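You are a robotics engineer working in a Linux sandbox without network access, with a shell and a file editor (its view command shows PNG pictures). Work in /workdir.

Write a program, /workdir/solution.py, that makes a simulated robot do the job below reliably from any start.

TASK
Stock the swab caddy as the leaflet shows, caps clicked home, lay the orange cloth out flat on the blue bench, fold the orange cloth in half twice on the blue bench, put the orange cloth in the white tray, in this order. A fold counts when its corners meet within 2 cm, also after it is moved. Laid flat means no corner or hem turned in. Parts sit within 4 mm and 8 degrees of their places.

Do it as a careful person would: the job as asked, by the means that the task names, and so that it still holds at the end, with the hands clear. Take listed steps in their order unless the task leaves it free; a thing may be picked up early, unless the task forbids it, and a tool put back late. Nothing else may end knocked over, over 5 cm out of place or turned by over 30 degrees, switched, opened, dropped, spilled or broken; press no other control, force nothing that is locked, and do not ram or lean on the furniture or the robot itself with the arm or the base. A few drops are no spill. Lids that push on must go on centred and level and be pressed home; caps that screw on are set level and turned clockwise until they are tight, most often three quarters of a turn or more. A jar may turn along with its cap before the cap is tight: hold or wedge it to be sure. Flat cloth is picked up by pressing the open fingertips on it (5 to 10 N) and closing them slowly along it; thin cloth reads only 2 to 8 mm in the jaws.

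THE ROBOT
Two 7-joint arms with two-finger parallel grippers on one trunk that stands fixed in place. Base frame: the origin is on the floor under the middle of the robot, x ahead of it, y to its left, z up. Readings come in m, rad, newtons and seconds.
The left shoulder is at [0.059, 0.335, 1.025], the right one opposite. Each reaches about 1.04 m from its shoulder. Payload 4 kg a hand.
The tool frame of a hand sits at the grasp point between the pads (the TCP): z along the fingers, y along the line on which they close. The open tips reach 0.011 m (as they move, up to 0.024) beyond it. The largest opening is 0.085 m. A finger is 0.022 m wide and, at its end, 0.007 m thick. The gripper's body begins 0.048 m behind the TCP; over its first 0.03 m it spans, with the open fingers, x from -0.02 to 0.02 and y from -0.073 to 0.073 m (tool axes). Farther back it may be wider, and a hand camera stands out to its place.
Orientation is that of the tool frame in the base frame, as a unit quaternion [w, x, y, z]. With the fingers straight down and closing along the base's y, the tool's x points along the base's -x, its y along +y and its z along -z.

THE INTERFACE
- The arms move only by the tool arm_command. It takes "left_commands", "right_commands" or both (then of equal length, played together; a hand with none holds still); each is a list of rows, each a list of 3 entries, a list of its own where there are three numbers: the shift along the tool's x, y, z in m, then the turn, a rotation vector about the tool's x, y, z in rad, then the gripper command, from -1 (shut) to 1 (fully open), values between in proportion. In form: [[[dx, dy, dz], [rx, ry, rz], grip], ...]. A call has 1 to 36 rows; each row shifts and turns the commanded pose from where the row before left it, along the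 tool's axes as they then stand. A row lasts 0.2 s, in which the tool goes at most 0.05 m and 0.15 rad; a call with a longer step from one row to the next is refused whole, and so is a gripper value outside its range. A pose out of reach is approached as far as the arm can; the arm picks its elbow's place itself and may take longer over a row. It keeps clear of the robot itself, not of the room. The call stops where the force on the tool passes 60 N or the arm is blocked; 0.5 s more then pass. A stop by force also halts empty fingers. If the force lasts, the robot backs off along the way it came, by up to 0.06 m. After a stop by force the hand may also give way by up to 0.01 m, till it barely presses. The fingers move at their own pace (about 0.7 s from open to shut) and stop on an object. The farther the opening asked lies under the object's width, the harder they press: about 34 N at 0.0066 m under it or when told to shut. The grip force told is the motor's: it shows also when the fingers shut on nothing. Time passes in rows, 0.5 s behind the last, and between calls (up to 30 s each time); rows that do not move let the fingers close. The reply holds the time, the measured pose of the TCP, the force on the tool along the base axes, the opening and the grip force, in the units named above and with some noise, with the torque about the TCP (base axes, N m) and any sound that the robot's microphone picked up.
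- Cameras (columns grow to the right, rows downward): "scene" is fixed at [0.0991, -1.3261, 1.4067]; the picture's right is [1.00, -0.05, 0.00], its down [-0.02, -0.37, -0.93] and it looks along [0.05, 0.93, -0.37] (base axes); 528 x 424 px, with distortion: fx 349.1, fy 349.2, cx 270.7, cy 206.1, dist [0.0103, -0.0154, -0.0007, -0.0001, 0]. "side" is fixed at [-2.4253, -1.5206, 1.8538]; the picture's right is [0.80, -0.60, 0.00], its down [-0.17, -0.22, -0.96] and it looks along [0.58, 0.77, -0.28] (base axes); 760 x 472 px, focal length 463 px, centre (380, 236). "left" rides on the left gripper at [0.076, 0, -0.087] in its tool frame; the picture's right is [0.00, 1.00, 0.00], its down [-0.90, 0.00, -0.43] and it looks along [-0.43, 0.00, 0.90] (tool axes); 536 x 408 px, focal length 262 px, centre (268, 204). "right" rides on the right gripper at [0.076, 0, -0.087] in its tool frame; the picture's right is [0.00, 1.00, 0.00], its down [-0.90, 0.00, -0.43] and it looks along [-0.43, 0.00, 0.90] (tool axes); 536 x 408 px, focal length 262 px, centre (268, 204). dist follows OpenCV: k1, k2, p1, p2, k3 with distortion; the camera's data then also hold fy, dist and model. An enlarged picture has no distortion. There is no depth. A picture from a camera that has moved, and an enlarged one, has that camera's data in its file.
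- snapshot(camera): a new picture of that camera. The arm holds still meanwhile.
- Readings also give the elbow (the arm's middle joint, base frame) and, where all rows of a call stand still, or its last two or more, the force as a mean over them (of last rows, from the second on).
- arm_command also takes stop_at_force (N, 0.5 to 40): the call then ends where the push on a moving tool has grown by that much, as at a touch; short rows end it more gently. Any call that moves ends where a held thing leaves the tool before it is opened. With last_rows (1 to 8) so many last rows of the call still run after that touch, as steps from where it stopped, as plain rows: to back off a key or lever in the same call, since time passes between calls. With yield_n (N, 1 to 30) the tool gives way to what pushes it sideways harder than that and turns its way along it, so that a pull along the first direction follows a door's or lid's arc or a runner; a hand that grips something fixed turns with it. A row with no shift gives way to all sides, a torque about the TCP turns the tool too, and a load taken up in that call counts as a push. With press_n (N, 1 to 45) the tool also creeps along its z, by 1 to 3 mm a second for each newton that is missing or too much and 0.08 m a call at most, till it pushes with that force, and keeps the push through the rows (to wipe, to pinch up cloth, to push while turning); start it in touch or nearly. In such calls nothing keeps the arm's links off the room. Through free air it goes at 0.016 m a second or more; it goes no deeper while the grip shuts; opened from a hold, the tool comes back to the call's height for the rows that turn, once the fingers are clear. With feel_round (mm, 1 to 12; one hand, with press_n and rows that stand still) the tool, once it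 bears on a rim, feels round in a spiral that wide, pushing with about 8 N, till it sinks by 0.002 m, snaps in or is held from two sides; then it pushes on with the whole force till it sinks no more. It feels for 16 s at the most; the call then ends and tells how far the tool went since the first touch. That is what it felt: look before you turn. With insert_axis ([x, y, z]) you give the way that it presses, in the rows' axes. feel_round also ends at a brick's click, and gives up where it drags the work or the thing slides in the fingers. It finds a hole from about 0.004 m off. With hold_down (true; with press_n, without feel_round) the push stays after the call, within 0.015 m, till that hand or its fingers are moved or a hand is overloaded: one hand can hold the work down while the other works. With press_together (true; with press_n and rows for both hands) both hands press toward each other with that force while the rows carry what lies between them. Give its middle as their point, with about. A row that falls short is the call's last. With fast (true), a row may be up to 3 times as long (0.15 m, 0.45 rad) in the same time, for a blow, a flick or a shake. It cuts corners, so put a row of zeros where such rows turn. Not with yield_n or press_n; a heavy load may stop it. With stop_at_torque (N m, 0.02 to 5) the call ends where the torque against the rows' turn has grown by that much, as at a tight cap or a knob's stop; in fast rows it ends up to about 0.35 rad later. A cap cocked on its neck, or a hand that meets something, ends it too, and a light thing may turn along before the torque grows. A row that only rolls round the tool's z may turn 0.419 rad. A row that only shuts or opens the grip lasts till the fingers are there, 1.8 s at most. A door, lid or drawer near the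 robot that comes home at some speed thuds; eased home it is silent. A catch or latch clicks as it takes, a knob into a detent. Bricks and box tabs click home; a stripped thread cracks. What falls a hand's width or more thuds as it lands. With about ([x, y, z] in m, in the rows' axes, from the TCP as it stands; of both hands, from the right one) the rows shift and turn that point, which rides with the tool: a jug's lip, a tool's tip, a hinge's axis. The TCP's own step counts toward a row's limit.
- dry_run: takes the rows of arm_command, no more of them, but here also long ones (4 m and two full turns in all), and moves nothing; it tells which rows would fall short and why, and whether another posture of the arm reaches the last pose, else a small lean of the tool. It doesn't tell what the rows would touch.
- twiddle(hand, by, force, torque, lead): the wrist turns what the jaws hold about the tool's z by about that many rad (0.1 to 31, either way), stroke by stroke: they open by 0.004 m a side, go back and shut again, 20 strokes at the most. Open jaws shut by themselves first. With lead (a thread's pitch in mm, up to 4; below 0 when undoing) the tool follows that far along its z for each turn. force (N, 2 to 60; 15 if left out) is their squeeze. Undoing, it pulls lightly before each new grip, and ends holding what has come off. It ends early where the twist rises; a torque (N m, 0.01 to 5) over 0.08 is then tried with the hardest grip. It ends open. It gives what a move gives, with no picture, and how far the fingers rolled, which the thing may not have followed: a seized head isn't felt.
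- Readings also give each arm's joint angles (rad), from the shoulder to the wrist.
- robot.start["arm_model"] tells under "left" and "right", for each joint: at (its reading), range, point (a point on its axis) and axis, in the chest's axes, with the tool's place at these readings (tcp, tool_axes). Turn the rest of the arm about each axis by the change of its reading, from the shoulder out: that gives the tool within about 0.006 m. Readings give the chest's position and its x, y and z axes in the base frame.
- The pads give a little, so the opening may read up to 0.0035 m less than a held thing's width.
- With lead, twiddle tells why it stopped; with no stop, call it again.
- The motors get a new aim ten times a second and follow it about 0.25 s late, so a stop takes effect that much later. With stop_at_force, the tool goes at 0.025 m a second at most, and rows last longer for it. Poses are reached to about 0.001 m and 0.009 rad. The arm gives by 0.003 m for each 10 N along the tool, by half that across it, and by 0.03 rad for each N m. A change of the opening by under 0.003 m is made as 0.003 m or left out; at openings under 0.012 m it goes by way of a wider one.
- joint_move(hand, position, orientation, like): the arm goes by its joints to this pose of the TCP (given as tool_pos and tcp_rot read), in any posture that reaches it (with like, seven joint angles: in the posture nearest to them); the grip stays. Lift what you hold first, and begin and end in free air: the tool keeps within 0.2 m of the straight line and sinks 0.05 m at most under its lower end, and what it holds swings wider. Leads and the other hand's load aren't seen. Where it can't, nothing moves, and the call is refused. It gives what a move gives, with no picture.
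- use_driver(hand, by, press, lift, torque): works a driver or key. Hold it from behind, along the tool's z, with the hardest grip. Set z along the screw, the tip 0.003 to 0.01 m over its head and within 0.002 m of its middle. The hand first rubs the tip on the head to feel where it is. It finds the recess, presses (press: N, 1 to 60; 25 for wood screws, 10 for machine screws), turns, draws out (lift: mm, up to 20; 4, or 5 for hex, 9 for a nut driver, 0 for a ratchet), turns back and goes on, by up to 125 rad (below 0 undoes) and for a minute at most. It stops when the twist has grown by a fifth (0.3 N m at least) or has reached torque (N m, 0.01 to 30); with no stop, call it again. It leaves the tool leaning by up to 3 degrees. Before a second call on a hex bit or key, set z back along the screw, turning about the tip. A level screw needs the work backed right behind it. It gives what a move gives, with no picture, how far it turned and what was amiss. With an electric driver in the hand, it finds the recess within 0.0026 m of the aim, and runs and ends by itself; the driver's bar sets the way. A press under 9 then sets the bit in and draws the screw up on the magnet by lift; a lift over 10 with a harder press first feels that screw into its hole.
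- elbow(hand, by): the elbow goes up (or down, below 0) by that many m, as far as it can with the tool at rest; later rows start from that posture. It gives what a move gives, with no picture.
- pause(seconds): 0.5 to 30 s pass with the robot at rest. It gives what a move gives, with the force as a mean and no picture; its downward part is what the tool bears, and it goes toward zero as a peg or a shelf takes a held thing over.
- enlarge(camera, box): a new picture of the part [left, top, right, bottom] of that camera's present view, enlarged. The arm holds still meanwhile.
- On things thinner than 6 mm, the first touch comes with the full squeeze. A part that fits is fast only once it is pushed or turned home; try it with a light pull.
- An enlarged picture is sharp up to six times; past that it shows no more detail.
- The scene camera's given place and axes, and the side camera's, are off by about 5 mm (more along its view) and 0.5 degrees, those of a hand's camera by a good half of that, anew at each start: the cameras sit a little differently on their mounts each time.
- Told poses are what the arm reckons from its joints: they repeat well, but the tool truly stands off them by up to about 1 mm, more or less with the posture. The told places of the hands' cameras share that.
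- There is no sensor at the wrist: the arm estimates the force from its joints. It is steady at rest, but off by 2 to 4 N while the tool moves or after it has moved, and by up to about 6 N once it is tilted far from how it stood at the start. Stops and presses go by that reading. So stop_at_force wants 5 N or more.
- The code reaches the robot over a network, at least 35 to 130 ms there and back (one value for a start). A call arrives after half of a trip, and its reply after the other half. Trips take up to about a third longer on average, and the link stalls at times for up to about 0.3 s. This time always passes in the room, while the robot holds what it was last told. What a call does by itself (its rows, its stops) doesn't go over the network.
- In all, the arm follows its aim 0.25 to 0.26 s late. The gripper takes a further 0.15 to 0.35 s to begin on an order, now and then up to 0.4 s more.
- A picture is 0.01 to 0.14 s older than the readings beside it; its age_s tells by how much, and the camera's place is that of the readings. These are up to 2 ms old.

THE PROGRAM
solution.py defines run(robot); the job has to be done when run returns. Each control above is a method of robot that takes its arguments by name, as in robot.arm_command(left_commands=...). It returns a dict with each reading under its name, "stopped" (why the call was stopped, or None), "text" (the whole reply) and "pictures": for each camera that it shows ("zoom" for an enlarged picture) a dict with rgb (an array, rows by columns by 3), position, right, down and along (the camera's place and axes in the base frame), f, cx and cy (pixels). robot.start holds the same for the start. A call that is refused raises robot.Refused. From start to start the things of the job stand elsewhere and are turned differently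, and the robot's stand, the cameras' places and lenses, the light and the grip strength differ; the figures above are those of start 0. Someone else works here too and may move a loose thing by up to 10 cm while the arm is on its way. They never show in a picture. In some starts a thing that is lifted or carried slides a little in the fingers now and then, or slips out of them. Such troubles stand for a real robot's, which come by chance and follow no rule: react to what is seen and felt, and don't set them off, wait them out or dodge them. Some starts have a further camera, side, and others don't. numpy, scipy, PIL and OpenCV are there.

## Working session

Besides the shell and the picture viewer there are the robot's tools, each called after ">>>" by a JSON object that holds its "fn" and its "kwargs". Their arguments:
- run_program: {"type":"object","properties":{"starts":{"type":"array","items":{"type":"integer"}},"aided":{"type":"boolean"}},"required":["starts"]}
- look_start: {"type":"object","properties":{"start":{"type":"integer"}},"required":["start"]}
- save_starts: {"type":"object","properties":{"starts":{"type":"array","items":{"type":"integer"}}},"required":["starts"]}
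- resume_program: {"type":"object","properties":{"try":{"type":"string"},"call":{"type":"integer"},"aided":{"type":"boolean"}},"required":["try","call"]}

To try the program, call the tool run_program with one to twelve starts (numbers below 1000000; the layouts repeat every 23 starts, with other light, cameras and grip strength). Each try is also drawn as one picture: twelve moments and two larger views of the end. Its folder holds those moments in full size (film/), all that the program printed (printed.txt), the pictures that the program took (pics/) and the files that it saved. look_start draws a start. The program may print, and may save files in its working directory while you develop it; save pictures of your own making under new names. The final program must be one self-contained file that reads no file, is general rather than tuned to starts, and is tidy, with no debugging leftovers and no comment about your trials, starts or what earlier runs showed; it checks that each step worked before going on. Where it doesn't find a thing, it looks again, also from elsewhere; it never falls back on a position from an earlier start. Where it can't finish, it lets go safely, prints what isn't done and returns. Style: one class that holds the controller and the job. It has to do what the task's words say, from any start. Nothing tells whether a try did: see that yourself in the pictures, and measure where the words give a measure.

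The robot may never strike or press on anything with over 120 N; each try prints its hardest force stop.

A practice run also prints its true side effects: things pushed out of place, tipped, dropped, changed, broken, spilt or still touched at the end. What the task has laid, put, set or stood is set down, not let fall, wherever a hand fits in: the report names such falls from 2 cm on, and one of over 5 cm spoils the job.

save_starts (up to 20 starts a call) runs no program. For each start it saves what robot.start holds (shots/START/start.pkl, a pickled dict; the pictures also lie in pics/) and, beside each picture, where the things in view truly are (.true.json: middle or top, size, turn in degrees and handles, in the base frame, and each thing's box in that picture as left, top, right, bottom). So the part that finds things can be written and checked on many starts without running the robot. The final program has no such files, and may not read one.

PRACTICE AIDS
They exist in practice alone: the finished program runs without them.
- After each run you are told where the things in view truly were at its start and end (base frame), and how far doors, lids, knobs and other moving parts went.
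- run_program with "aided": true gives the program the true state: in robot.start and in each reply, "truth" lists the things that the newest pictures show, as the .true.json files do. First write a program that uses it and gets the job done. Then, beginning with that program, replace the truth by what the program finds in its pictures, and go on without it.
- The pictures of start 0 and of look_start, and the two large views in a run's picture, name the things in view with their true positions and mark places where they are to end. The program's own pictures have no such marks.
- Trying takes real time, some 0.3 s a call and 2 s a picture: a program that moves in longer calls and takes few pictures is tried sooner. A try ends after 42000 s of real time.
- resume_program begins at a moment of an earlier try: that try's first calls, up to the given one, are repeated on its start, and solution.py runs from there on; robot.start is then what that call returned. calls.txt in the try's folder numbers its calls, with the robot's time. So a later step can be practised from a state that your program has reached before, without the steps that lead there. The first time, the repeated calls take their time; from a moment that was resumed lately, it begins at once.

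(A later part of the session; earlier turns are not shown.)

```bash
cd /workdir && sed -n 1,420p src/6_cloth.py
```

```text
    # ------------------------------------------------------------ seeing the cloth

    def cloth_mask(self, view):
        """The cloth's pixels, without the caddy whose yellow is near its colour."""
        mask = np.uint8(orange_mask(view.rgb))
        block = from_caddy(self.caddy, grid([-1, 1], [-1, 1]) * np.add(CADDY_HALF, 0.006))
        cv2.fillConvexPoly(mask, cv2.convexHull(np.int32(project(view, np.r_[block, block - CADDY_HEIGHT * UP]))), 0)
        return mask

    def cloth_outline(self, view):
        return outline_of(view, self.cloth_mask(view), self.bench + 0.002)

    def overview(self, hand, y):
        """A picture from high above this part of the bench."""
        self.move(hand, ([0.59, y, self.bench + 0.37], attitude(SIDE[hand] * max(SIDE[hand] * y - 0.1, 0) * 70, 18, 0)))
        return self.look(hand)

    def see_cloth(self):
        """The cloth's outline from above, with the hands clear of it; the tray and the bench are noted on the way."""
        self.opening.update(left=FULL_OPENING, right=FULL_OPENING)
        self.park(*HANDS)
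        for hand, y in (("right", -0.03), ("right", -0.35), ("left", 0.3)):
            view = self.overview(hand, y)
            self.note_tray(view)
            self.front = self.front or find_bench_edge(view, self.bench)
            outline = self.cloth_outline(view)
            if outline is not None and area_of(outline) > 0.005 and abs(outline[:, 1].mean() - y) < 0.22:
                return outline
        raise Unfinished("the cloth was not found")

    def note_tray(self, view):
        tray = find_tray(view, self.bench)
        self.tray = self.tray if tray is None else tray
        return tray is not None

    def see_beside(self, hand):
        """The outline of the cloth while the other hand holds it, seen from this hand's side of the lane."""
        position, angles = self.pose(hand)
        self.move(hand, within_reach(hand, at_height(position, max(position[2], self.bench + 0.17)), angles),
                  ([self.front + 0.07, self.lane() + 0.07 * SIDE[hand], self.bench + 0.22], attitude(0, 12)))
        outline = self.cloth_outline(self.look(hand))
        if outline is None:
            raise Setback("the held cloth is not in view")
        return outline

    def sight_corner(self, hand, corner):
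        """A corner seen again from close above; None if it is no longer there."""
        outline = self.cloth_outline(self.look(hand, at_height(corner.tip, self.bench), 0.08))
        if outline is None:
            return None
        nearest = edge_point(outline, np.argmin(length(outline - corner.tip)))
        found = [other for other in (find_corners(outline) if corner.angle < 180 else []) + [nearest]
                 if length(other.tip - corner.tip) < 0.025 and other.inward @ corner.inward > 0.8]
        return found[0] if found else None

    def sight_tip(self, hand, expected):
        """Where the near hem and this hand's side of the cloth meet, seen from close by."""
        outline = self.cloth_outline(self.look(hand, at_height(expected, self.bench), 0.08))
        if outline is not None:
            ahead, inward = ((outline - expected) * [1, -SIDE[hand]])[length(outline - expected) < 0.08].T
            side = inward[ahead > 0.025].min(initial=1.0)
            hem = ahead[inward > side + 0.01].min(initial=1.0)
            if length([hem, side]) < 0.045:
                return expected + [hem, -SIDE[hand] * side]
        raise Setback("the cloth's corner is not where it should be")

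    def unmoved(self, hand, outline):
        """Whether this hand sees the cloth's border where the outline has it."""
        view = self.look(hand)
        seen = np.where(above_fingers(view), self.cloth_mask(view), np.nan)
        inward = 0.012 * turned(unit(np.roll(outline, -5, 0) - np.roll(outline, 5, 0)), 90)
        steps = np.subtract(*[sample(view, seen, at_height(outline + way, self.bench)) for way in (inward, -inward)])
        return np.nansum(steps) >= 0.5 * np.isfinite(steps).sum()

    def lane(self, points=None):
        """The y at which a shape, by default the flat cloth, has most room between the caddy's board and the tray."""
        square = grid(*[np.linspace(-1, 1, 21)] * 2)
        square = square[np.abs(square).max(1) == 1]
        points = CLOTH_SIDE / 2 * square + [self.front + CLOTH_SIDE / 2, 0] if points is None else points

        def gaps(border):
            return (border[:, None, 1] - points[:, 1])[np.abs(border[:, None, 0] - points[:, 0]) < 0.015]

        most = gaps(from_caddy(self.caddy, BOARD_MIDDLE + square * BOARD_HALF)).min(initial=0.1)
        least = -1.0 if self.tray is None else gaps(from_caddy(self.tray, square * TRAY_HALF)).max(initial=-1.0)
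        return max((most + least) / 2, min(most - 0.015, -0.025))

    # ------------------------------------------------------------ taking hold of the cloth

    def has_cloth(self, hand):
        return self.opening[hand] == 0 and 0.0007 < self.state[hand + "_opening"] < 0.016

    def fingertips(self, hand):
        position, angles = self.pose(hand)
        return position + fingertip_depth(0.0) * rotation_of(angles).apply(UP)

    def jaw(self, hand, spot, height, lean=0.0, way=0.0):
        """The pose with the shut fingertips over a spot, the pads facing this way and the fingers leaning along it."""
        angles = attitude(way + SIDE[hand] * 90, lean, way)
        return within_reach(hand, *fingertips_at(at_height(spot, self.bench + height), angles))

    def abreast(self, x, y, height, chord, lean=0.0, way=0.0):
        """Poses for both hands side by side, their fingertips a chord apart about this point."""
        return {hand: self.jaw(hand, [x, y] + SIDE[hand] * chord / 2 * heading(way + 90), height, lean, way)
                for hand in HANDS}

    def pinch_angles(self, hand, corner, facing):
        """The attitude for shutting the fingers along a corner's middle line, the camera facing this way; or None."""
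        spin = spin_along(turned(corner.inward, np.copysign(90, cross(corner.inward, facing))), hand, True)
        spot, obstacles = at_height(corner.tip + PINCH_INSETS[0] * corner.inward, self.bench), self.obstacles()[1:]
        other = HANDS[hand == "left"]
        tool, turn = self.pose(other)
        wrist = tool - WRIST_BEHIND_TCP * rotation_of(turn).apply(UP)
        arm = np.linspace([tool, self.state[other + "_elbow"]], [wrist, wrist], 8).reshape(-1, 3)
        for lean in sorted(range(-35, 36, 5), key=abs):
            position, angles = fingertips_at(spot, attitude(spin, lean) + np.r_[0.0, 2 * corner.inward])
            rotation = rotation_of(angles)
            own = position + 0.04 * UP - np.outer(np.linspace(0.1, WRIST_BEHIND_TCP, 5), rotation.apply(UP))
            if (-15 < SIDE[hand] * spin < 270 and overreach(hand, position + 0.05 * UP, angles) < -0.003
                    and spot[0] > self.front + 0.025
                    and clearance(rotation.apply(hand_points(PINCH_OPENING)) + position, obstacles) > 0.004
                    and (not self.has_cloth(other) or length(own[:, None] - arm).min() > 0.16)):
                return angles
        return None

    def pinch(self, hand, corner, angles, insets=PINCH_INSETS):
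        """Presses the open fingertips on a corner and shuts them along the cloth, deeper in if they hold nothing."""
        def above(rise):
            return fingertips_at(at_height(corner.tip + inset * corner.inward, self.bench + rise), angles)

        if angles is None:
            raise Setback("the corner cannot be reached")
        for inset in insets:
            self.opening[hand] = PINCH_OPENING
            self.reach(*[{hand: within_reach(hand, *above(rise))} for rise in (0.13, 0.08)])
            corner = self.sight_corner(hand, corner)
            if corner is None:
                break
            self.reach({hand: above(0.04)})
            self.move(hand, above(0.003), step=0.02)
            rows = [self.row(hand)] * 2
            for self.opening[hand] in np.linspace(PINCH_OPENING, 0.0, 10)[1:]:
                rows.append(self.row(hand))
            if not self.play({hand: rows + [self.row(hand)] * 2}, press_n=PINCH_FORCE):
                self.set_opening([hand], 0.0)
            self.shift(hand, 0.01 * UP)
            if self.has_cloth(hand):
                return
        raise Setback("the corner was not pinched")

    def slide(self, outline, hem, folds, past_edge):
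        """Slides the cloth under two fingertips till this hem is the near one, so far past the edge; gives its ends."""
        turn, chord = np.clip(-hem.way, -95, 95), 0.12 if folds == 2 else 0.18
        middle = fit_rectangle(outline).mean(0)
        spot, now = middle, -turn / 2
        if folds:
            crease = side_facing(find_sides(outline), hem.way - 90 * folds)
            spot, now = crease.ends.mean(0) + 0.01 * heading(crease.way), crease.way % 360 - 180
        goal = self.front + past_edge + (middle - hem.ends.mean(0)) @ heading(hem.way)
        path = []
        for x, angle in np.linspace([middle[0], 0], [goal, turn], 2 + int(abs(turn) / 10))[1:]:
            y = self.lane(turned(outline[::4] - middle, angle) + [x, 0])
            path.append(([x, y] + turned(spot - middle, angle), now + angle))
        self.park("right")
        self.opening.update(left=0.0, right=0.0)
        self.reach(*[self.abreast(*spot, height, chord, 0, now) for height in (0.14, 0.03)])
        if not all(self.unmoved(hand, outline) for hand in HANDS):
            raise Setback("the cloth has moved")
        self.move_both(self.abreast(*spot, 0.006, chord, 0, now), step=0.012)
        self.play({hand: [self.row(hand)] * 5 for hand in HANDS}, press_n=6)
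        height = np.mean([self.fingertips(hand)[2] for hand in HANDS]) - self.bench
        self.move_both(*[self.abreast(*point, height, chord, 0, angle) for point, angle in path], step=0.015, press_n=6)
        self.lift(*HANDS)
        return [x, y] + turned(hem.ends - middle, turn)

    def square_up(self, outline, way, folds):
        """Slides the cloth till the hem that faces this way lies along the bench's edge; gives the outline and hem."""
        for _ in range(6):
            hem = side_facing(find_sides(outline), way)
            if abs(hem.way) < 15 and hem.ends[:, 0].min() > self.front + 0.006:
                return outline, hem
            left, right = self.slide(outline, hem, folds, MARGIN)
            outline, way = self.see_cloth(), bearing(turned(right - left, 90))
        raise Setback("the cloth did not come to the bench's edge")

    def present(self, outline, way, folds):
        """Slides the cloth till the hem that faces this way juts over the bench's edge; gives that hem's ends."""
        return self.slide(*self.square_up(outline, way, folds), folds, -OVERHANG)

    def grip_edge(self, ys):
        """Takes the jutting hem by its faces at each hand's y, the lower finger rising along the bench's edge."""
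        x, ahead = self.front - 0.003, heading(EDGE_LEAN)[0] / 2
        self.reach({hand: self.jaw(hand, [x - 0.025, y], 0.0, EDGE_LEAN) for hand, y in ys.items()})
        self.move_both({hand: self.jaw(hand, [x + ahead * EDGE_OPENING, y], 0.0, EDGE_LEAN) for hand, y in ys.items()},
                       step=0.015)
        rows = {hand: [] for hand in ys}
        for hand in ys:
            back = rotation_of(self.pose(hand)[1]).inv().apply([-ahead * EDGE_OPENING / 5, 0.0, 0.0002])
            for self.opening[hand] in np.linspace(EDGE_OPENING, 0.0, 6)[1:]:
                rows[hand].append(self.row(hand, back))
        self.play({hand: rows[hand] + [self.row(hand)] * 3 for hand in ys})
        return all(self.has_cloth(hand) for hand in ys)

    def take_hem(self, ends, inset, hands=HANDS):
        """Takes the jutting hem this far in from its ends; gives how deep it lies between the fingers."""
        ends = {hand: end for hand, end in zip(HANDS, ends) if hand in hands}
        ys = {hand: end[1] - SIDE[hand] * inset for hand, end in ends.items()}
        self.opening.update(left=EDGE_OPENING, right=EDGE_OPENING)
        self.park(*HANDS)
        self.reach(*[{hand: self.jaw(hand, [self.front - 0.03, y], height, lean) for hand, y in ys.items()}
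                     for height, lean in ((0.16, 10), (0.06, EDGE_LEAN - 10))])
        tips = np.array([self.sight_tip(hand, end) for hand, end in ends.items()])
        if length(tips - list(ends.values())).max() > 0.025:
            raise Setback("the cloth has moved")
        if not self.grip_edge(ys):
            self.let_go_hem(*hands)
            raise Setback("the hem was not gripped")
        return np.mean([self.fingertips(hand)[0] for hand in hands]) - tips[:, 0].mean()

    def hang(self, ends, inset):
        """Lifts the cloth by its jutting hem and combs it; gives how far apart the fingertips are and how deep in."""
        chord, depth = ends[0, 1] - ends[1, 1] - 2 * inset, self.take_hem(ends, inset)
        self.draw(chord, (0.02, 0.1, 40), (0.0, 0.33, 15))
        self.comb(chord)
        return chord, depth

    # ------------------------------------------------------------ letting go of the cloth

    def lift(self, *hands):
        self.move_both({hand: within_reach(hand, self.pose(hand)[0] + 0.06 * UP, self.pose(hand)[1]) for hand in hands},
                       step=0.015)

    def release(self, *hands):
        """Opens the fingers and lifts them off the cloth."""
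        self.set_opening(hands, EDGE_OPENING)
        self.lift(*hands)

    def let_go_hem(self, *hands):
        """Opens the leaning fingers by raising the upper one, and draws them off the hem."""
        rows = {hand: [] for hand in hands}
        for hand in hands:
            rise = [0.0, 0.003 * np.sign(rotation_of(self.pose(hand)[1]).apply([0.0, 1.0, 0.0])[2]), 0.0]
            for count, self.opening[hand] in enumerate(np.linspace(0.014, 0.038, 5)):
                rows[hand] += [self.row(hand, rise)] if count else [self.row(hand)] * 3
        self.play(rows)
        poses = {hand: self.pose(hand) for hand in hands}
        self.move_both({hand: (position - 0.035 * rotation_of(angles).apply(UP), angles)
                        for hand, (position, angles) in poses.items()},
                       {hand: (position + at_height(-0.03 * unit(angles[1:]), 0.16), angles * [1, 0.2, 0.2])
                        for hand, (position, angles) in poses.items()}, step=0.02)

    def put_down(self):
        """Trails whatever the hands still hold along the free strip of the bench and lets go of it."""
        holding = [hand for hand in HANDS if self.has_cloth(hand)]
        self.park(*[hand for hand in HANDS if hand not in holding])
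        if holding:
            poses = {hand: self.pose(hand) for hand in holding}
            middle = np.mean([position for position, _ in poses.values()], 0)
            goals = (at_height(middle, self.bench + 0.4), [self.front + 0.05, self.lane(), self.bench + 0.4],
                     [self.front + 0.3, self.lane(), self.bench + 0.05])
            self.move_both(*[{hand: within_reach(hand, position - middle + goal, angles * [1, 0, 0])
                              for hand, (position, angles) in poses.items()} for goal in goals], step=0.02)
            self.release(*holding)

    # ------------------------------------------------------------ laying the cloth flat

    def draw(self, chord, *points):
        """Carries the held hem level along the lane, through points given by way past the edge, height and lean."""
        self.reach(*[self.abreast(self.front + x, self.lane(), height, chord, lean) for x, height, lean in points], step=0.02)

    def comb(self, chord):
        """Draws the hanging cloth up over the bench's edge, which turns out what is tucked under."""
        self.draw(chord, (-0.11, 0.33, 5), (-0.11, 0.1, 5), (0.0, 0.08, 5), (0.12, 0.08, 8))

    def hoist(self, chord):
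        """Lifts the cloth that both hands have pinched and holds it up between them."""
        self.reach({hand: within_reach(hand, at_height(self.pose(hand)[0], self.bench + 0.2), self.pose(hand)[1])
                    for hand in HANDS}, step=0.025)
        self.draw(chord, (0.05, 0.33, 0))

    def stretch(self):
        """Hoists the cloth and draws it taut, then slackens it a little; gives how far apart the fingertips are."""
        self.hoist(length(self.fingertips("left") - self.fingertips("right")) - 0.02)
        self.move_both(self.abreast(self.front + 0.05, self.lane(), 0.33, 0.42), step=0.004, stop_at_force=5)
        if not all(self.has_cloth(hand) for hand in HANDS):
            raise Setback("the cloth slipped")
        chord = length(self.fingertips("left") - self.fingertips("right")) - 0.028
        self.draw(chord, (0.05, 0.33, 0))
        return chord

    def lay_back(self, chord, lean):
        """Lifts the combed cloth and draws it back flat, so that the held hem ends near the bench's edge."""
        self.draw(chord, (0.3, 0.12, 35), (0.37, 0.32, 45), (0.34, 0.25, (45 + lean) / 2), (0.2, 0.1, lean),
                  (0.08, 0.022, lean), (MARGIN + 0.02, 0.012, lean))
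        self.let_go_hem(*HANDS)

    def spread(self, lead):
        """Lays down the cloth but for the leading hand's corner, takes the next corner and lays it out by these two."""
        chord, other = self.stretch(), HANDS[lead == "left"]
        self.comb(chord)
        way = -SIDE[lead] * np.degrees(np.arccos(min(0.27 / chord, 1.0)))
        end = self.front + CLOTH_SIDE + 0.01 - chord / 2 * abs(heading(way)[1])
        self.reach(self.abreast(end - 0.01, self.lane(), 0.05, chord, 20, way),
                   self.abreast(end, self.lane(), 0.04, chord - 0.02, 20, way), step=0.02)
        self.release(other)
        held = self.fingertips(lead)[:2]
        corners = [corner for corner in find_corners(self.see_beside(other))
                   if abs(corner.angle - 90) < 20 and 0.2 < length(corner.tip - held) < CLOTH_SIDE + 0.02]
        corner = max(corners, key=lambda corner: SIDE[lead] * corner.tip[1], default=None)
        angles = corner and self.pinch_angles(other, corner, corner.tip - held)
        if angles is None:
            self.shift(lead, [0.01, 0.0, -0.02])
            return self.release(lead)
        self.pinch(other, corner, angles, PINCH_INSETS[1:])
        self.hoist(HEM_CHORD)
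        self.comb(HEM_CHORD)
        self.lay_back(HEM_CHORD, 25)

    def open_up(self, outline):
        """Trails the heap out from its sharpest corner, takes an edge near the far end and spreads it between them."""
        self.park(*HANDS)
        trials = ((hand, corner, self.pinch_angles(hand, corner, facing))
                  for corner in sorted(find_corners(outline), key=lambda corner: corner.angle)
                  for hand in HANDS for facing in np.array([[-1, 0], [1, 0]]))
        hand, corner, angles = next((trial for trial in trials if trial[2] is not None), (None, None, None))
        self.pinch(hand, corner, angles)
        other, side = HANDS[hand == "left"], SIDE[hand]
        self.reach({hand: within_reach(hand, self.pose(hand)[0] + 0.14 * UP, angles)},
                   *[{hand: self.jaw(hand, [self.front + 0.138, self.lane() + side * aside], height)}
                     for aside, height in ((-0.08, 0.44), (-0.04, 0.37), (0.22, 0.15))], step=0.02)
        outline = self.see_beside(other)
        corner = edge_end(outline, np.argmin(side * outline[:, 1]), -int(side), 0.11)
        self.pinch(other, corner, self.pinch_angles(other, corner, np.array([0, -side])))
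        self.spread(hand)

    def lay_flat(self, outline):
        """One round of laying the cloth out: by its best hem if it lies mostly open, else by pinching it."""
        hem = min(find_sides(outline), key=lambda side: side.flaw + abs(side.way) / 9000, default=None)
        if area_of(outline) < 0.6 * CLOTH_SIDE ** 2 or hem is None or hem.flaw > 0.12 or self.combings == 4:
            self.combings = 0
            return self.open_up(outline)
        chord, _ = self.hang(self.present(outline, hem.way, 0), FINGER_HALF if hem.flaw < 0.03 else 0.035)
        self.combings += 1
        if self.combings != 2:
            return self.lay_back(chord, 50)
        self.draw(chord, (0.3, 0.05, 10), (0.33, 0.02, 10))
        self.release(*HANDS)

    def hold_down(self, hand):
        self.play({hand: [self.row(hand)] * 8}, press_n=9, hold_down=True)

    def smooth(self, outline):
        """Strokes each curled corner outward and presses it flat, while the other hand holds the cloth down."""
        def over(hand, inset, height):
            inward = unit(corners.mean(0) - tips[hand])
            return {hand: self.jaw(hand, tips[hand] + inset * inward, height, 30, bearing(inward * np.sign(inward[0])))}

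        outline, _ = self.square_up(outline, 0, 0)
        corners = fit_corners(outline)
        self.opening.update(left=0.0, right=0.0)
        self.park("right")
        for index in curled_corners(outline):
            hand, holder = HANDS[::-1] if index in (1, 2) else HANDS
            tips = {hand: corners[index], holder: corners[index - 2]}
            self.reach(*[{**over(hand, 0.07, height), **over(holder, 0.07, height)} for height in (0.12, 0.03)])
            if not all(self.unmoved(each, outline) for each in HANDS):
                raise Setback("the cloth has moved")
            self.move_both(over(holder, 0.07, 0.007), step=0.015)
            self.hold_down(holder)
            self.move_both(over(hand, 0.07, 0.022), over(hand, 0.022, 0.011), step=0.008)
            self.hold_down(hand)
            self.lift(*HANDS)

    # ------------------------------------------------------------ folding the cloth and putting it away

    def fold(self, outline, folds):
        """Folds the cloth in half: trails the far hem onto the bench and brings the held one back on top of it."""
        sides = [side for side in find_sides(outline) if not folds or length(side.ends[0] - side.ends[1]) < 0.2]
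        chord, depth = self.hang(self.present(outline, side_facing(sides, -45 * folds).way, folds), FINGER_HALF)
        self.draw(chord, (0.28, 0.09, 25), (0.23, 0.12, 25), (0.17, 0.12, 30), (0.115, 0.085, 40))
        ends = [self.sight_tip(hand, np.array([self.front + 0.05, self.lane() + SIDE[hand] * (chord / 2 + FINGER_HALF)]))
                for hand in HANDS]
        way = bearing(ends[0] - ends[1]) - 90
        goal = np.mean(ends, 0) + (depth - 0.002 + 0.005 * folds) * heading(way)
        self.reach(self.abreast(*goal + 0.02 * heading(way), 0.045, chord, 50, way),
                   self.abreast(*goal, 0.014 + 0.003 * folds, chord, EDGE_LEAN, way), step=0.012)
        self.let_go_hem(*HANDS)

    def put_away(self, outline):
        """Takes the folded cloth by its hems and draws it flat into the tray."""
        def over_tray(along, height, lean):
            way = (self.tray[3] + 45) % 90 - 45
            spot = self.tray[:2] + turned([along, PACKET_HOLD - CLOTH_SIDE / 4], way)
            return {hand: self.jaw(hand, spot, height, lean, way)}

        hand = "right"
        self.locate_tray()
        self.take_hem(self.present(outline, 0, 2), PACKET_HOLD, [hand])
        here = self.fingertips(hand)
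        self.reach({hand: self.jaw(hand, here + [0.03, 0, 0], 0.08, 50)}, {hand: self.jaw(hand, here + [0.08, 0, 0], 0.2, 45)},
                   over_tray(0.05, 0.2, 45), step=0.02)
        self.note_tray(self.look(hand))
        self.reach(over_tray(0.05, 0.2, 45), over_tray(0.05, 0.145, 45), over_tray(0.005, 0.1, 45),
                   over_tray(-0.03, 0.055, 40), over_tray(-0.045, 0.02, 35), step=0.015)
        self.let_go_hem(hand)

    def locate_tray(self):
        """Looks at the tray from above, and along the bench for it if it is not there."""
        for y in ([] if self.tray is None else [self.tray[1]]) + [-0.35, -0.6, -0.1]:
            if self.note_tray(self.overview("right", y)):
                return
        raise Unfinished("the tray was not found")

    def beyond_tray(self, outline):
        """How far each point of an outline lies outside the tray's rim; below zero within it."""
        return np.ones(len(outline)) if self.tray is None else (np.abs(to_caddy(self.tray, outline)) - TRAY_HALF).max(1)

    def do_cloth(self):
        """Looks at the cloth before each step and goes on from the last state that it is seen to have reached."""
```

```bash
cd /workdir && sed -n 418,445p src/6_cloth.py && cat src/1_geometry.py && cat src/dev.py && cat s.sh r.sh && cat pl.py
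```

```text
    def do_cloth(self):
        """Looks at the cloth before each step and goes on from the last state that it is seen to have reached."""
        folds, smoothed = 0, False
        for _ in range(20):
            outline = self.see_cloth()
            beyond = self.beyond_tray(outline)
            if folds == 2 and has_shape(outline, 2, 0.01) and beyond.max() < 0.005:
                return
            reached = [count for count in range(folds + 1) if has_shape(outline, count) and beyond.min() > -0.005]
            try:
                if not smoothed and has_shape(outline, 0, 0.025) and len(curled_corners(outline)):
                    self.smooth(outline)
                    smoothed = True
                elif not reached:
                    folds, smoothed = 0, False
                    self.lay_flat(outline)
                elif reached[0] < 2:
                    folds = reached[0] + 1
                    self.fold(outline, reached[0])
                else:
                    self.put_away(outline)
            except Setback:
                self.put_down()
        raise Unfinished("the cloth is not folded in the tray")
"""Stocks the swab caddy, lays the orange cloth flat, folds it twice and puts it in the tray."""
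from types import SimpleNamespace

import cv2
import numpy as np
from scipy import ndimage
from scipy.optimize import least_squares
from scipy.spatial.transform import Rotation

HANDS = ("left", "right")
SIDE = {"left": 1.0, "right": -1.0}
UP = np.array([0.0, 0.0, 1.0])
FINGERS_DOWN = Rotation.from_euler("x", np.pi)
ELBOW_UP = [-0.1, 0.5, -0.6, 1.4, 0.3, 1.1, -0.5]
WRIST_FLIPPED = [-0.8, 0.5, -1.3, 1.7, -2.6, -1.2, 1.0]
ELBOW_SWING = 30
WRIST_BEHIND_TCP = 0.3095
WRIST_REACH = 0.722
CAMERA_IN_TOOL = np.array([0.076, 0.0, -0.087])
CAMERA_PITCH = 25.5
FULL_OPENING = 0.085
TOUCH_FORCE = 6.0


class Unfinished(Exception):
    """A step that could not be completed."""


class Setback(Exception):
    """A move with the cloth that went wrong, after which the cloth is put down and looked at anew."""


# ---------------------------------------------------------------- geometry

def heading(degrees):
    angle = np.radians(degrees)
    return np.stack([np.cos(angle), np.sin(angle)], -1)


def bearing(vector):
    return float(np.degrees(np.arctan2(vector[1], vector[0])))


def length(vector):
    return np.linalg.norm(vector, axis=-1)


def unit(vector):
    return vector / (length(vector)[..., None] + 1e-12)


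def at_height(xy, z):
    xy = np.asarray(xy, float)[..., :2]
    return np.concatenate([xy, np.broadcast_to(z, xy.shape[:-1])[..., None]], -1)


def grid(xs, ys):
    return np.stack(np.meshgrid(xs, ys, indexing="ij"), -1).reshape(-1, 2)


def ramp(value, low, high):
    return np.clip((value - low) / (high - low), 0.0, 1.0)


def attitude(spin, lean=0.0, toward=None):
    """A hand's attitude: its spin about the vertical and the lean of its fingers along x and y, in degrees."""
    return np.r_[spin, lean * heading(spin if toward is None else toward)]


def spin_along(direction, hand="left", flipped=False):
    """The spin that turns the camera's side of the hand this way, within what the wrist can turn."""
    least = -40 if flipped else -205
    return SIDE[hand] * ((SIDE[hand] * bearing(direction) - least) % 360 + least)


def turned(vector, degrees):
    c, s = heading(degrees)
    return np.asarray(vector)[..., :2] @ [[c, s], [-s, c]]


def angle_between(first, second):
    return (bearing(second) - bearing(first) + 180) % 360 - 180


def rotation_of(angles):
    lean = Rotation.from_rotvec([angles[2], -angles[1], 0.0], degrees=True)
    return lean * Rotation.from_euler("z", angles[0], degrees=True) * FINGERS_DOWN


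def attitude_of(rotation):
    fingers = rotation.apply(UP)
    lean = np.degrees(np.arctan2(length(fingers[:2]), -fingers[2])) * heading(bearing(fingers))
    upright = Rotation.from_rotvec([lean[1], -lean[0], 0.0], degrees=True).inv() * rotation
    return np.r_[bearing(upright.apply([1.0, 0.0, 0.0])), lean]


def shoulder(hand):
    return np.array([0.059, 0.335 * SIDE[hand], 1.025])


def overreach(hand, position, angles):
    """By how much this pose lies beyond the arm's reach; below zero if it is within."""
    return length(position - WRIST_BEHIND_TCP * rotation_of(angles).apply(UP) - shoulder(hand)) - WRIST_REACH


def within_reach(hand, position, angles):
    """This pose, with the fingers leaned outward as far as the arm needs to reach it."""
    outward = np.r_[0.0, unit((position - shoulder(hand))[:2])]
    trials = [angles + extra * outward for extra in range(0, 60, 2)]
    return position, next((trial for trial in trials if overreach(hand, position, trial) < -0.005), trials[-1])


def fingertip_depth(opening):
    """How far the fingertips stand beyond the TCP at this opening."""
    return np.sqrt(0.0575 ** 2 - (opening / 2 - 0.0057) ** 2) - 0.033


def fingertips_at(spot, angles):
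    """The pose in which the lowest edge of the shut fingertips lies on this spot."""
    rotation = rotation_of(angles)
    edge = -0.011 * np.clip(10 * rotation.apply([1.0, 0.0, 0.0])[2], -1, 1)
    return spot - rotation.apply([edge, 0.0, fingertip_depth(0.0)]), angles


def hand_points(opening):
    """Points on the fingers, the gripper's body and its camera, in the tool frame."""
    half, tip = opening / 2, fingertip_depth(opening)
    profile = np.array([(0.011, half + 0.0075, tip), (0.011, half + 0.0075, tip - 0.018),
                        (0.011, half + 0.014, tip - 0.022), (0.0135, half + 0.016, tip - 0.037),
                        (0.0135, half + 0.031, tip - 0.048), (0.02, 0.069, -0.068), (0.02, 0.069, -0.09)])
    points = []
    for x, y, z in np.linspace(profile[:-1], profile[1:], 4).reshape(-1, 3):
        ys = np.linspace(half if z > tip - 0.045 else 0.0, y, 3)
        points.append(at_height(grid([-x, 0.0, x], np.r_[ys, -ys]), z))
    for z in np.arange(-0.07, -0.32, -0.025):
        points.append(at_height((0.04 if z > -0.14 else 0.05) * heading(np.arange(0, 360, 30)), z))
    for z in (-0.11, -0.077):
        points.append(at_height(grid([0.056, 0.076, 0.096], np.linspace(-0.045, 0.045, 5)), z))
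    return np.concatenate(points)


def clearance(points, obstacles):
    """The least distance of these points from upright cylinders, given as rows of x, y, radius and top."""
    beside = length(points[:, None, :2] - obstacles[:, :2]) - obstacles[:, 2]
    return np.maximum(beside, points[:, 2:] - obstacles[:, 3]).min()


def viewpoint(target, angles, distance, row):
    """The TCP position from which a hand's camera sees the target at this distance and picture row."""
    pitch = np.radians(CAMERA_PITCH) + np.arctan((row - 204) / 262)
    return target - rotation_of(angles).apply(CAMERA_IN_TOOL + distance * np.array([-np.sin(pitch), 0, np.cos(pitch)]))


# ---------------------------------------------------------------- pictures

def view_of(picture, mount):
    """A picture with its camera's place, corrected by the shift and turn of the camera on its mount."""
    axes = np.array([picture["right"], picture["down"], picture["along"]], float).T
    return SimpleNamespace(
        picture=picture, rgb=picture["rgb"], f=picture["f"], centre=np.array([picture["cx"], picture["cy"]]),
        position=np.array(picture["position"]) + axes @ mount[:3],
        axes=axes @ Rotation.from_rotvec(mount[3:]).as_matrix())


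def project(view, points):
    local = (np.asarray(points) - view.position) @ view.axes
    return view.centre + view.f * local[..., :2] / np.maximum(local[..., 2:], 1e-3)


def on_plane(view, pixels, z):
    rays = at_height((np.asarray(pixels, float) - view.centre) / view.f, 1.0) @ view.axes.T
    return view.position + rays * ((z - view.position[2]) / rays[..., 2])[..., None]


def sample(view, image, points):
    """The image's values where these points show; nan outside it."""
    if image.ndim == 3:
        return np.stack([sample(view, image[..., c], points) for c in range(image.shape[2])], -1)
    pixels = project(view, points) - 0.5
    return ndimage.map_coordinates(image, [pixels[..., 1], pixels[..., 0]], np.float32, order=1, cval=np.nan)


def above_fingers(view):
    """A mask of the picture's rows that the hand's own fingers never cover."""
    rows = (np.arange(view.rgb.shape[0]) - view.centre[1]) / view.f < 0.12
    return np.repeat(rows[:, None], view.rgb.shape[1], 1)



# ======================= development harness =======================
import pickle as _pk, sys as _sys, time as _time, functools as _ft, traceback as _tb
np.set_printoptions(precision=4, suppress=True, linewidth=200)
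_LOG = open('log.txt', 'w', buffering=1)
_STACK = []
def _fmt(v):
    if isinstance(v, SimpleNamespace):
        if hasattr(v, 'rgb'): return '<view>'
        return '{' + ' '.join(f'{k}={_fmt(x)}' for k, x in vars(v).items()) + '}'
    if isinstance(v, np.ndarray): return np.array2string(v, precision=4).replace('\n', '') if v.size < 13 else f'<{v.shape}>'
    if isinstance(v, (tuple, list)): return '(' + ', '.join(map(_fmt, v)) + ')' if len(v) < 13 else f'<{len(v)} items>'
    if isinstance(v, dict): return '<pic>' if 'rgb' in v else '{' + ' '.join(f'{k}:{_fmt(x)}' for k, x in v.items()) + '}'
    if isinstance(v, (float, np.floating)): return f'{v:.4g}'
    if callable(v): return '<f>'
    return str(v)
def note(*a): print('  ' * len(_STACK) + ' '.join(map(_fmt, a)), file=_LOG)
class _Proxy:
    def __init__(s, robot): s._r = robot; s.start = robot.start; s.Refused = robot.Refused; s.n = DEV.get('first', 0); s.truth = robot.start.get('truth'); s.job = None
    def __getattr__(s, name):
        def call(**k):
            r = getattr(s._r, name)(**k); s.n += 1
            if r.get('truth'): s.truth = r['truth']
            if name in ('snapshot', 'enlarge'):
                p = r['pictures']['zoom' if name == 'enlarge' else k['camera']]; tag = '%04d_%s' % (s.n, _STACK[-1] if _STACK else 'top')
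                _pk.dump(dict(pic=p, truth=r.get('truth'), cam=k['camera'], job={a: b for a, b in vars(s.job).items() if a != 'robot' and a != 'state'}, state={a: b for a, b in s.job.state.items() if a != 'pictures'}), open(tag + '.pkl', 'wb'))
                note('#%d' % s.n, 'pic', tag); DEV.get('on_pic', lambda *a: 0)(s, r)
            elif name != 'pause' and 'time' in r:
                hs = [h for h in HANDS if h + '_commands' in k or k.get('hand') == h]
                note('#%d' % s.n, 't%.1f' % r['time'], *['%s %s F%s op %.4f' % (h[0], r[h + '_tool_pos'], r[h + '_force'], r[h + '_opening']) for h in hs],
                     *['%s=%s' % (a, _fmt(b)) for a, b in k.items() if a in ('stop_at_force', 'press_n', 'feel_round')], ('STOP ' + r['stopped'][:70]) if r['stopped'] else '', ('HEARD ' + str(r['heard'])) if r.get('heard') else '', *['SHORT ' + l[:6] + l[l.find('(row'):][:110] for l in r['text'].split('\n') if 'out of reach' in l or 'fell short' in l], *(['Q' + str(np.round(r[h + '_joint angles'], 1)) for h in hs] if DEV.get('joints') else []))
            return r
        return call
def _trace(f, name):
    @_ft.wraps(f)
    def g(*a, **k):
        note('>', name, *[x for x in a if not isinstance(x, Job)]); _STACK.append(name)
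        try: r = f(*a, **k)
        finally: _STACK.pop()
        note('<', name, r); DEV.get('after_' + name, lambda *a: 0)(r, *a); return r
    return g
def _trace1(f, name):
    def g(*a, **k):
        r = f(*a, **k); note('=', name, [x for x in a if isinstance(x, (str, bool))], r); return r
    return g
DEV = {}
def _install():
    quiet = {'pose', 'row', 'play', 'move', 'move_both', 'shift', 'feel', 'travel', 'set_opening', 'look', 'seat', 'obstacles', 'hold_position', 'room', 'holds', 'note_grip', 'tell_colours', 'cloth_mask', 'cloth_outline', 'has_cloth', 'park','lane','fingertips','abreast','plan_pair', 'pinch_angles', 'run', '__init__'} | DEV.get('quiet', set())
    for n, f in list(vars(Job).items()):
        if callable(f) and n not in quiet: setattr(Job, n, _trace(f, n))
    for n in ['fit_caddy', 'find_part', 'find_rim', 'find_held'] + DEV.get('loud', []): globals()[n] = _trace1(globals()[n], n)
def run(robot):
    _install(); p = _Proxy(robot); job = Job(p); p.job = job
    try: DEV.get('main', Job.run)(job)
    except Exception:
        note(_tb.format_exc())
#!/bin/bash
# s.sh RUN [starts...]: one line per look
for d in runs/$1*; do echo "== ${d#runs/}"; grep -hE "SHORT|STOP|TRUE seen|PAIRS|Error|NOTE (Set|area)|^> (lay|fold|smo|put_a)|^  > (open_up|hang)|Unfinished:" $d/log.txt | grep -v "stop_at_force" | sed -E 's/^ +//; s/  +/ /g; s/front.*//; s/TRUE seen //; s/NOTE //; s/<\([0-9]+, 2\)>//; s/hang \[.*/hang/; s/^(#[0-9]+) .*(SHORT|STOP)/\1 \2/; s/\. / /g; s/\.\]/]/g; s/> //; s/area [0-9.]+ sides //; s/lay_flat//' | if [ -z "$FULL" ]; then sed -E 's/^\[\[.*\]\] open/[[/'; else cat; fi | cut -c1-100 | awk '{ if ($0 ~ /^\[\[/) printf "\n%s", $0; else if (length($0)>1) printf " | %s", $0 }' | sed 's/^\[\[ //'; echo; done
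#!/bin/bash
# r.sh run cols scale [from to keys]
grep -h -E "${G:-SHORT|STOP|TRUE|DEV|PAIRS|Error|NOTE|line |< pinch |Unfin}" runs/$1*/log.txt | sed -E 's/^ +//; s/  +/ /g' | cut -c1-${W:-130}; python3 sh.py "$@"
import sys; from tl import *
def plan(d,c=(0.66,-0.03),r=0.24,s=0.0015):
    v=d['view']; t=np.arange(-r,r,s); P=at_height(grid(c[0]-t,c[1]-t),0.742)
    im=np.uint8(np.nan_to_num(sample(v,v.rgb,P)).reshape(len(t),len(t),3))
    for tr in d['truth'] or []:
        for k,q in enumerate(tr.get('own_corners',[])):
            p=np.int32([(c[1]+r-q[1])/s,(c[0]+r-q[0])/s]); cv2.putText(im,str(k),p+[4,12],0,0.45,(200,0,0),1); cv2.circle(im,p,2,(255,0,0),-1)
    return im
if __name__=='__main__':
    fs=sorted(glob.glob(f'runs/{sys.argv[1].replace("/","") + ("" if "/" in sys.argv[1] else "*")}/*see_*.pkl'))
    if len(sys.argv)>4: fs=[f for f in fs if int(sys.argv[4])<=int(f.split('/')[-1][:4])<=int(sys.argv[5])]
    sheet([label(plan(ld(f)),f.split('_start')[1][:-4].replace('_see','')) for f in fs],int(sys.argv[2]),float(sys.argv[3]))
```

```bash
cd /workdir && ls; ls runs 2>/dev/null | tail -8; cat sh.py | head -60
```

```text
__pycache__
base.py
build.sh
cad.py
ed.py
kin.py
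lg.sh
mont.py
old
pics
pl.py
r.sh
runs
s.sh
sh.py
shots
simik.py
simik2.py
simik3.py
simik4.py
solution.py
src
start0
summ.py
t.py
t1.py
t2.py
tl.py
v
x1.py
x1_fold2.py
x2.py
x_cad.py
x_cl.py
058_start1
059_start1
060_start1
061_start1
062_start12
062_start2
062_start22
062_start5
import sys; from tl import *
run=sys.argv[1]; cols=int(sys.argv[2]); sc=float(sys.argv[3]); fs=sorted(glob.glob(f'runs/{run}*/*.pkl'))
if len(sys.argv)>4: fs=[f for f in fs if int(sys.argv[4])<=int(f.split('/')[-1][:4])<=int(sys.argv[5])]
if len(sys.argv)>6: fs=[f for f in fs if any(k in f.split('/')[-1] for k in sys.argv[6].split(','))]
ims=[]
for f in fs:
    d=ld(f); v=d['view']; im=v.rgb
    if 'see_cloth' in f or 'sight_corner' in f or 'see_beside' in f:
        o=outline_of(v,hide_caddy(v,orange_mask(v.rgb)),0.742)
        if o is not None: im=draw_corners(v,o,find_corners(o),truth=d['truth'])
    ims.append(label(im[:260] if 'see_cloth' in f or 'see_beside' in f else im,f.split('_start')[1][:-4]))
sheet(ims,cols,sc)
```

```bash
cd /workdir && cat tl.py && ./s.sh 062 | cut -c1-260 | head -120
```

```text
import sys,pickle,glob,time; sys.path.insert(0,'src')
from lib import *
np.set_printoptions(precision=1,suppress=True,linewidth=190)
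def ld(f):
    d=pickle.load(open(f,'rb')); d['view']=view_of(d['pic'],d['job']['mount'][d['cam']] if d['cam'] in HANDS else np.zeros(6)); return d
def sheet(ims,cols,scale=1,out='v/m.png'):
    h=max(i.shape[0] for i in ims); w=max(i.shape[1] for i in ims); ims=[np.pad(i,((0,h-i.shape[0]),(0,w-i.shape[1]),(0,0))) for i in ims]
    ims+=[np.zeros_like(ims[0])]*(-len(ims)%cols)
    M=np.vstack([np.hstack(ims[i:i+cols]) for i in range(0,len(ims),cols)])
    cv2.imwrite(out,cv2.resize(M[...,::-1],None,fx=scale,fy=scale,interpolation=cv2.INTER_AREA))
def label(im,t):
    im=im.copy(); cv2.putText(im,t,(3,16),0,0.55,(0,0,0),3); cv2.putText(im,t,(3,16),0,0.55,(255,255,0),1); return im
def hide_caddy(v,m,caddy=np.array([.81,.29,.782,0])):
    pts=np.concatenate([from_caddy(caddy,grid([-.045,.045],[-.105,.105]))+dz*UP for dz in (0.005,-0.036)]); m=np.uint8(m)
    cv2.fillConvexPoly(m,cv2.convexHull(np.int32(project(v,pts))),0); return m
def draw_corners(v,o,cs,z=0.742,truth=None):
    im=v.rgb.copy(); cv2.polylines(im,[np.int32(project(v,at_height(o,z)))],True,(255,0,255),1)
    for c in cs:
        p=np.int32(project(v,at_height(c.tip,z))); cv2.line(im,p,np.int32(project(v,at_height(c.tip+0.02*c.inward,z))),(0,0,255),1)
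        cv2.putText(im,'%.0f'%c.angle,p+[-10,-4],0,0.45,(0,0,0),1)
    for t in truth or []:
        for k,q in enumerate(t.get('own_corners',[])):
            p=np.int32(project(v,q)); cv2.circle(im,p,3,(255,0,0),-1); cv2.putText(im,str(k),p+[4,12],0,0.45,(200,0,0),1)
    return im
== 062_start12

0.24 top 58  | [113 159 198 143] gaps [ 1 4 21 22]  | open_up  | Setback the cloth slipped | #64 STOP stopped (right hand): the held thing left the tool; the commanded pose 
0.29 top 47  | [150 179 107 259] gaps [34 33 10 0]  | open_up  | Setback the corner was not pinched
0.36 top 47  | [160 227 188 221] gaps [17 2 42 4]  | open_up 
0.75 top 22  | [293 295 260 210] gaps [ 8 18 12 7] 
0.76 top 20  | [290 252 230 291] gaps [10 11 13 6]  | hang | Setback the cloth's corner is not where it should be
0.75 top 17  | [298 248 229 274] gaps [11 11 8 2]  | open_up  | Setback a hand did not get to its place | #304 STOP stopped in row 26 (left hand): the arm was blocked; the commanded pose 
0.47 top 39  | [213 158 297 213] gaps [20 3 32 4]  | open_up  | #324 STOP stopped in row 18 (right hand): the held thing left the tool; the comm  | Setback the cloth slipped
0.22 top 73  | [142 163 140 139] gaps [24 15 29 4]  | open_up 
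0.51 top 46  | [270 191 298 181] gaps [ 4 30 8 39]  | open_up  | Setback the corner was not pinched
0.32 top 54  | [184 179 156 247] gaps [ 9 37 2 12]  | open_up  | Setback the corner was not pinched | #493 STOP stopped in row 5 (right hand): the held thing left the tool; the comma 
0.27 top 46  | [177 174 130 243] gaps [10 38 9 31]  | open_up  | Setback the corner cannot be reached
0.28 top 60  | [117 265 133 157] gaps [ 7 6 28 18]  | open_up  | Setback the corner cannot be reached
0.29 top 55  | [148 185 115 232] gaps [17 10 9 16]  | open_up 
0.86 top 27  | [266 291 302 255] gaps [ 4 4 36 8]  | hang
0.83 top 29  | [262 283 267 270] gaps [ 9 2 19 3]  | hang
0.85 top 30  | [265 286 265 284] gaps [ 4 21 3 3] 
0.83 top 30  | [270 267 285 264] gaps [ 4 4 21 5]  | hang
0.86 top 27  | [290 264 299 270] gaps [ 4 3 20 4]  | hang
0.87 top 26  | [289 263 300 268] gaps [ 4 2 18 6]  | open_up 
0.88 top 30  | [276 288 295 257] gaps [11 12 7 11] 
0.92 top 25  | [271 262 294 301] gaps [17 2 12 9] 
0.93 top 15  | [288 293 279 287] gaps [ 6 15 8 10]  | hang
0.96 top 14  | [282 298 302 286] gaps [ 1 5 7 17]  | smooth  | Setback the cloth has moved
0.96 top 14  | [282 298 302 286] gaps [ 1 5 8 18]  | smooth  | Setback the cloth has moved | <run_path>.Unfinished: the cloth is not folded in the tray
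== 062_start2

0.24 top 58  | [112 158 196 142] gaps [ 2 3 22 21]  | open_up 
0.39 top 44  | [364 120 286 168] gaps [15 51 8 78]  | open_up  | Setback the corner was not pinched | #132 SHORT right (row 5: the arm would meet the other arm; short by 0.005 m and 0.0 rad)
0.41 top 39  | [148 224 153 372] gaps [45 10 41 31]  | open_up 
0.8 top 30  | [290 261 272 241] gaps [11 19 5 22] 
0.92 top 17  | [287 290 285 274] gaps [ 5 17 3 30] 
0.93 top 13  | [284 288 288 286] gaps [ 6 16 2 34]  | hang | Setback the hem was not gripped
0.91 top 20  | [289 298 288 260] gaps [ 3 24 1 33] 
0.9 top 25  | [289 287 266 289] gaps [ 9 1 31 4]  | hang
0.95 top 20  | [295 299 289 273] gaps [17 2 35 3]  | smooth 
0.97 top 17  | [293 298 296 277] gaps [ 6 1 36 2]  | hang
0.99 top 33  | [296 297 294 294] gaps [ 3 27 2 10]  | smooth 
1 top 22  | [294 295 298 296] gaps [ 2 4 2 12]  | fold  0 | hang
0.5 top 13  | [296 147 300 147] gaps [0 1 3 3]  | fold  1
0.51 top 12  | [147 297 145 300] gaps [3 2 2 2]  | hang
0.27 top 20  | PAIRS 6/6 19/21 18/18 4/13 2/11 20/20 | [151 149 148 148] gaps [1 4 2 3]  | put_away 
0.27 top 19  | PAIRS 6/6 18/21 22/22 6/14 6/13 25/25 | [150 150 151 151] gaps [3 4 3 3] 
== 062_start22

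0.22 top 61  | [ 87 157 195 154] gaps [ 1 5 20 24]  | open_up  | #56 STOP stopped in row 1 (right hand): the held thing left the tool; the comma  | Setback the cloth slipped
0.37 top 35  | [203 259 228 131] gaps [21 9 46 14]  | open_up 
0.51 top 32  | [300 264 60 258] gaps [ 4 22 2 8]  | open_up 
0.5 top 33  | [243 94 228 329] gaps [30 11 4 24]  | open_up 
0.48 top 35  | [188 154 217 314] gaps [28 36 14 6]  | open_up  | #324 STOP stopped in row 1 (right hand): the held thing left the tool; the comma  | Setback the cloth slipped
0.39 top 35  | [125 177 191 331] gaps [21 18 11 31]  | open_up  | #389 STOP stopped in row 9 (right hand): the held thing left the tool; the comma  | Setback the cloth slipped
0.34 top 41  | [114 298 139 206] gaps [12 23 27 5]  | open_up  | Setback a hand did not get to its place | #453 STOP stopped in row 26 (left hand): the arm was blocked; the commanded pose 
0.39 top 40  | [210 158 263 143] gaps [ 4 6 1 24]  | open_up  | Setback the corner cannot be reached
0.25 top 50  | [138 223 119 209] gaps [39 10 17 9]  | open_up  | Setback the corner cannot be reached
0.24 top 57  | [105 221 51 246] gaps [ 9 16 4 24]  | open_up  | #567 STOP stopped in row 15 (right hand): the held thing left the tool; the comm  | Setback the cloth slipped
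0.3 top 41  | [164 293 88 187] gaps [14 20 25 2]  | open_up  | Setback the corner cannot be reached
0.32 top 46  | [116 334 210 133] gaps [15 35 40 12]  | open_up  | #656 STOP stopped in row 2 (right hand): the arm was blocked; the commanded pose  | Setback a hand did not get to its place
0.56 top 40  | [250 225 261 188] gaps [12 16 8 4]  | open_up  | #716 STOP stopped in row 1 (left hand): the held thing left the tool; the comman  | Setback the cloth slipped
0.33 top 41  | [ 99 345 126 226] gaps [21 1 24 25]  | open_up 
0.54 top 40  | [319 123 288 238] gaps [24 22 5 17]  | open_up  | Setback the corner cannot be reached
0.54 top 40  | [318 126 287 237] gaps [24 21 3 16]  | open_up  | Setback a hand did not get to its place | #846 STOP stopped in row 30 (right hand): the arm was blocked; the commanded pos 
0.45 top 46  | [176 218 298 225] gaps [ 9 33 7 40]  | open_up 
0.48 top 36  | [253 49 301 278] gaps [17 5 7 33]  | open_up 
0.49 top 35  | [283 144 282 158] gaps [11 7 8 4]  | open_up 
0.39 top 46  | [243 142 378 130] gaps [ 7 66 29 5]  | open_up  | <run_path>.Unfinished: the cloth is not folded in the tray
== 062_start5

0.24 top 58  | [114 157 200 144] gaps [ 2 3 19 22]  | open_up  | #64 STOP stopped in row 16 (right hand): the held thing left the tool; the comm  | Setback the cloth slipped
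0.4 top 49  | [158 272 134 295] gaps [13 49 4 17]  | open_up  | #125 STOP stopped in row 2 (left hand): the held thing left the tool; the comman  | Setback the cloth slipped
0.32 top 54  | [125 217 119 300] gaps [ 9 16 13 42]  | open_up  | Setback the cloth slipped
0.36 top 43  | [106 356 101 265] gaps [15 11 19 18]  | open_up  | #224 STOP stopped in row 2 (left hand): the arm was blocked; the commanded pose  | Setback a hand did not get to its place
0.45 top 37  | [160 203 260 219] gaps [ 5 10 5 30]  | open_up 
0.56 top 28  | [352 308 300 59] gaps [ 2 51 13 9]  | open_up  | Setback the corner cannot be reached
0.33 top 57  | [146 230 113 294] gaps [18 48 14 32]  | open_up 
0.41 top 38  | [185 169 325 182] gaps [ 2 50 34 3]  | open_up  | Setback the corner was not pinched
0.45 top 42  | [154 319 121 284] gaps [39 37 35 25]  | open_up  | #507 STOP stopped in row 3 (left hand): the held thing left the tool; the comman  | Setback the cloth slipped
0.39 top 48  | [196 207 205 285] gaps [ 9 44 6 40]  | open_up  | Setback the corner cannot be reached
0.24 top 47  | [169 173 122 200] gaps [ 7 14 5 12]  | open_up 
0.69 top 28  | [296 188 283 239] gaps [ 1 9 6 11]  | hang
0.98 top 16  | [292 296 297 276] gaps [1 3 5 1]  | hang | Setback the hem was not gripped
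0.94 top 18  | [292 298 297 260] gaps [2 5 7 2] 
0.95 top 16  | [292 282 298 273] gaps [1 3 2 4] 
0.95 top 16  | [293 280 298 274] gaps [1 3 2 3]  | hang | Setback the hem was not gripped
0.93 top 21  | [295 273 293 275] gaps [3 1 4 3] 
0.95 top 16  | [293 282 296 274] gaps [1 3 1 3] 
0.93 top 16  | [293 282 297 269] gaps [1 2 2 4] 
0.94 top 16  | [294 282 297 270] gaps [0 4 2 3]  | hang | Setback the hem was not gripped
0.93 top 18  | [291 280 294 267] gaps [1 3 5 3] 
0.94 top 16  | [292 282 297 273] gaps [0 2 2 3]  | hang | Setback the hem was not gripped
0.91 top 22  | [294 272 294 265] gaps [2 1 5 1] 
0.94 top 16  | [294 280 296 275] gaps [0 4 1 3] 
0.95 top 16  | [292 282 299 272] gaps [1 2 3 3]  | hang | Setback the hem was not gripped
0.91 top 21  | [291 275 295 263] gaps [1 3 5 3] 
0.94 top 16  | [291 283 298 273] gaps [1 3 2 3] 
0.94 top 16  | [291 280 299 274] gaps [1 2 3 3]  | hang | Setback the cloth slipped | #1018 STOP stopped (right hand): the held thing left the tool; the commanded pose 
0.35 top 27  | [ 90 337 89 336] gaps [ 7 12 29 30]  | open_up 
0.96 top 14  | [294 279 299 290] gaps [ 5 13 4 11]  | smooth  | Setback the cloth has moved | <run_path>.Unfinished: the cloth is not folded in the tray
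```

```bash
cd /workdir && python3 pl.py 062 8 0.62 0 420
```

```text
(no output)
```

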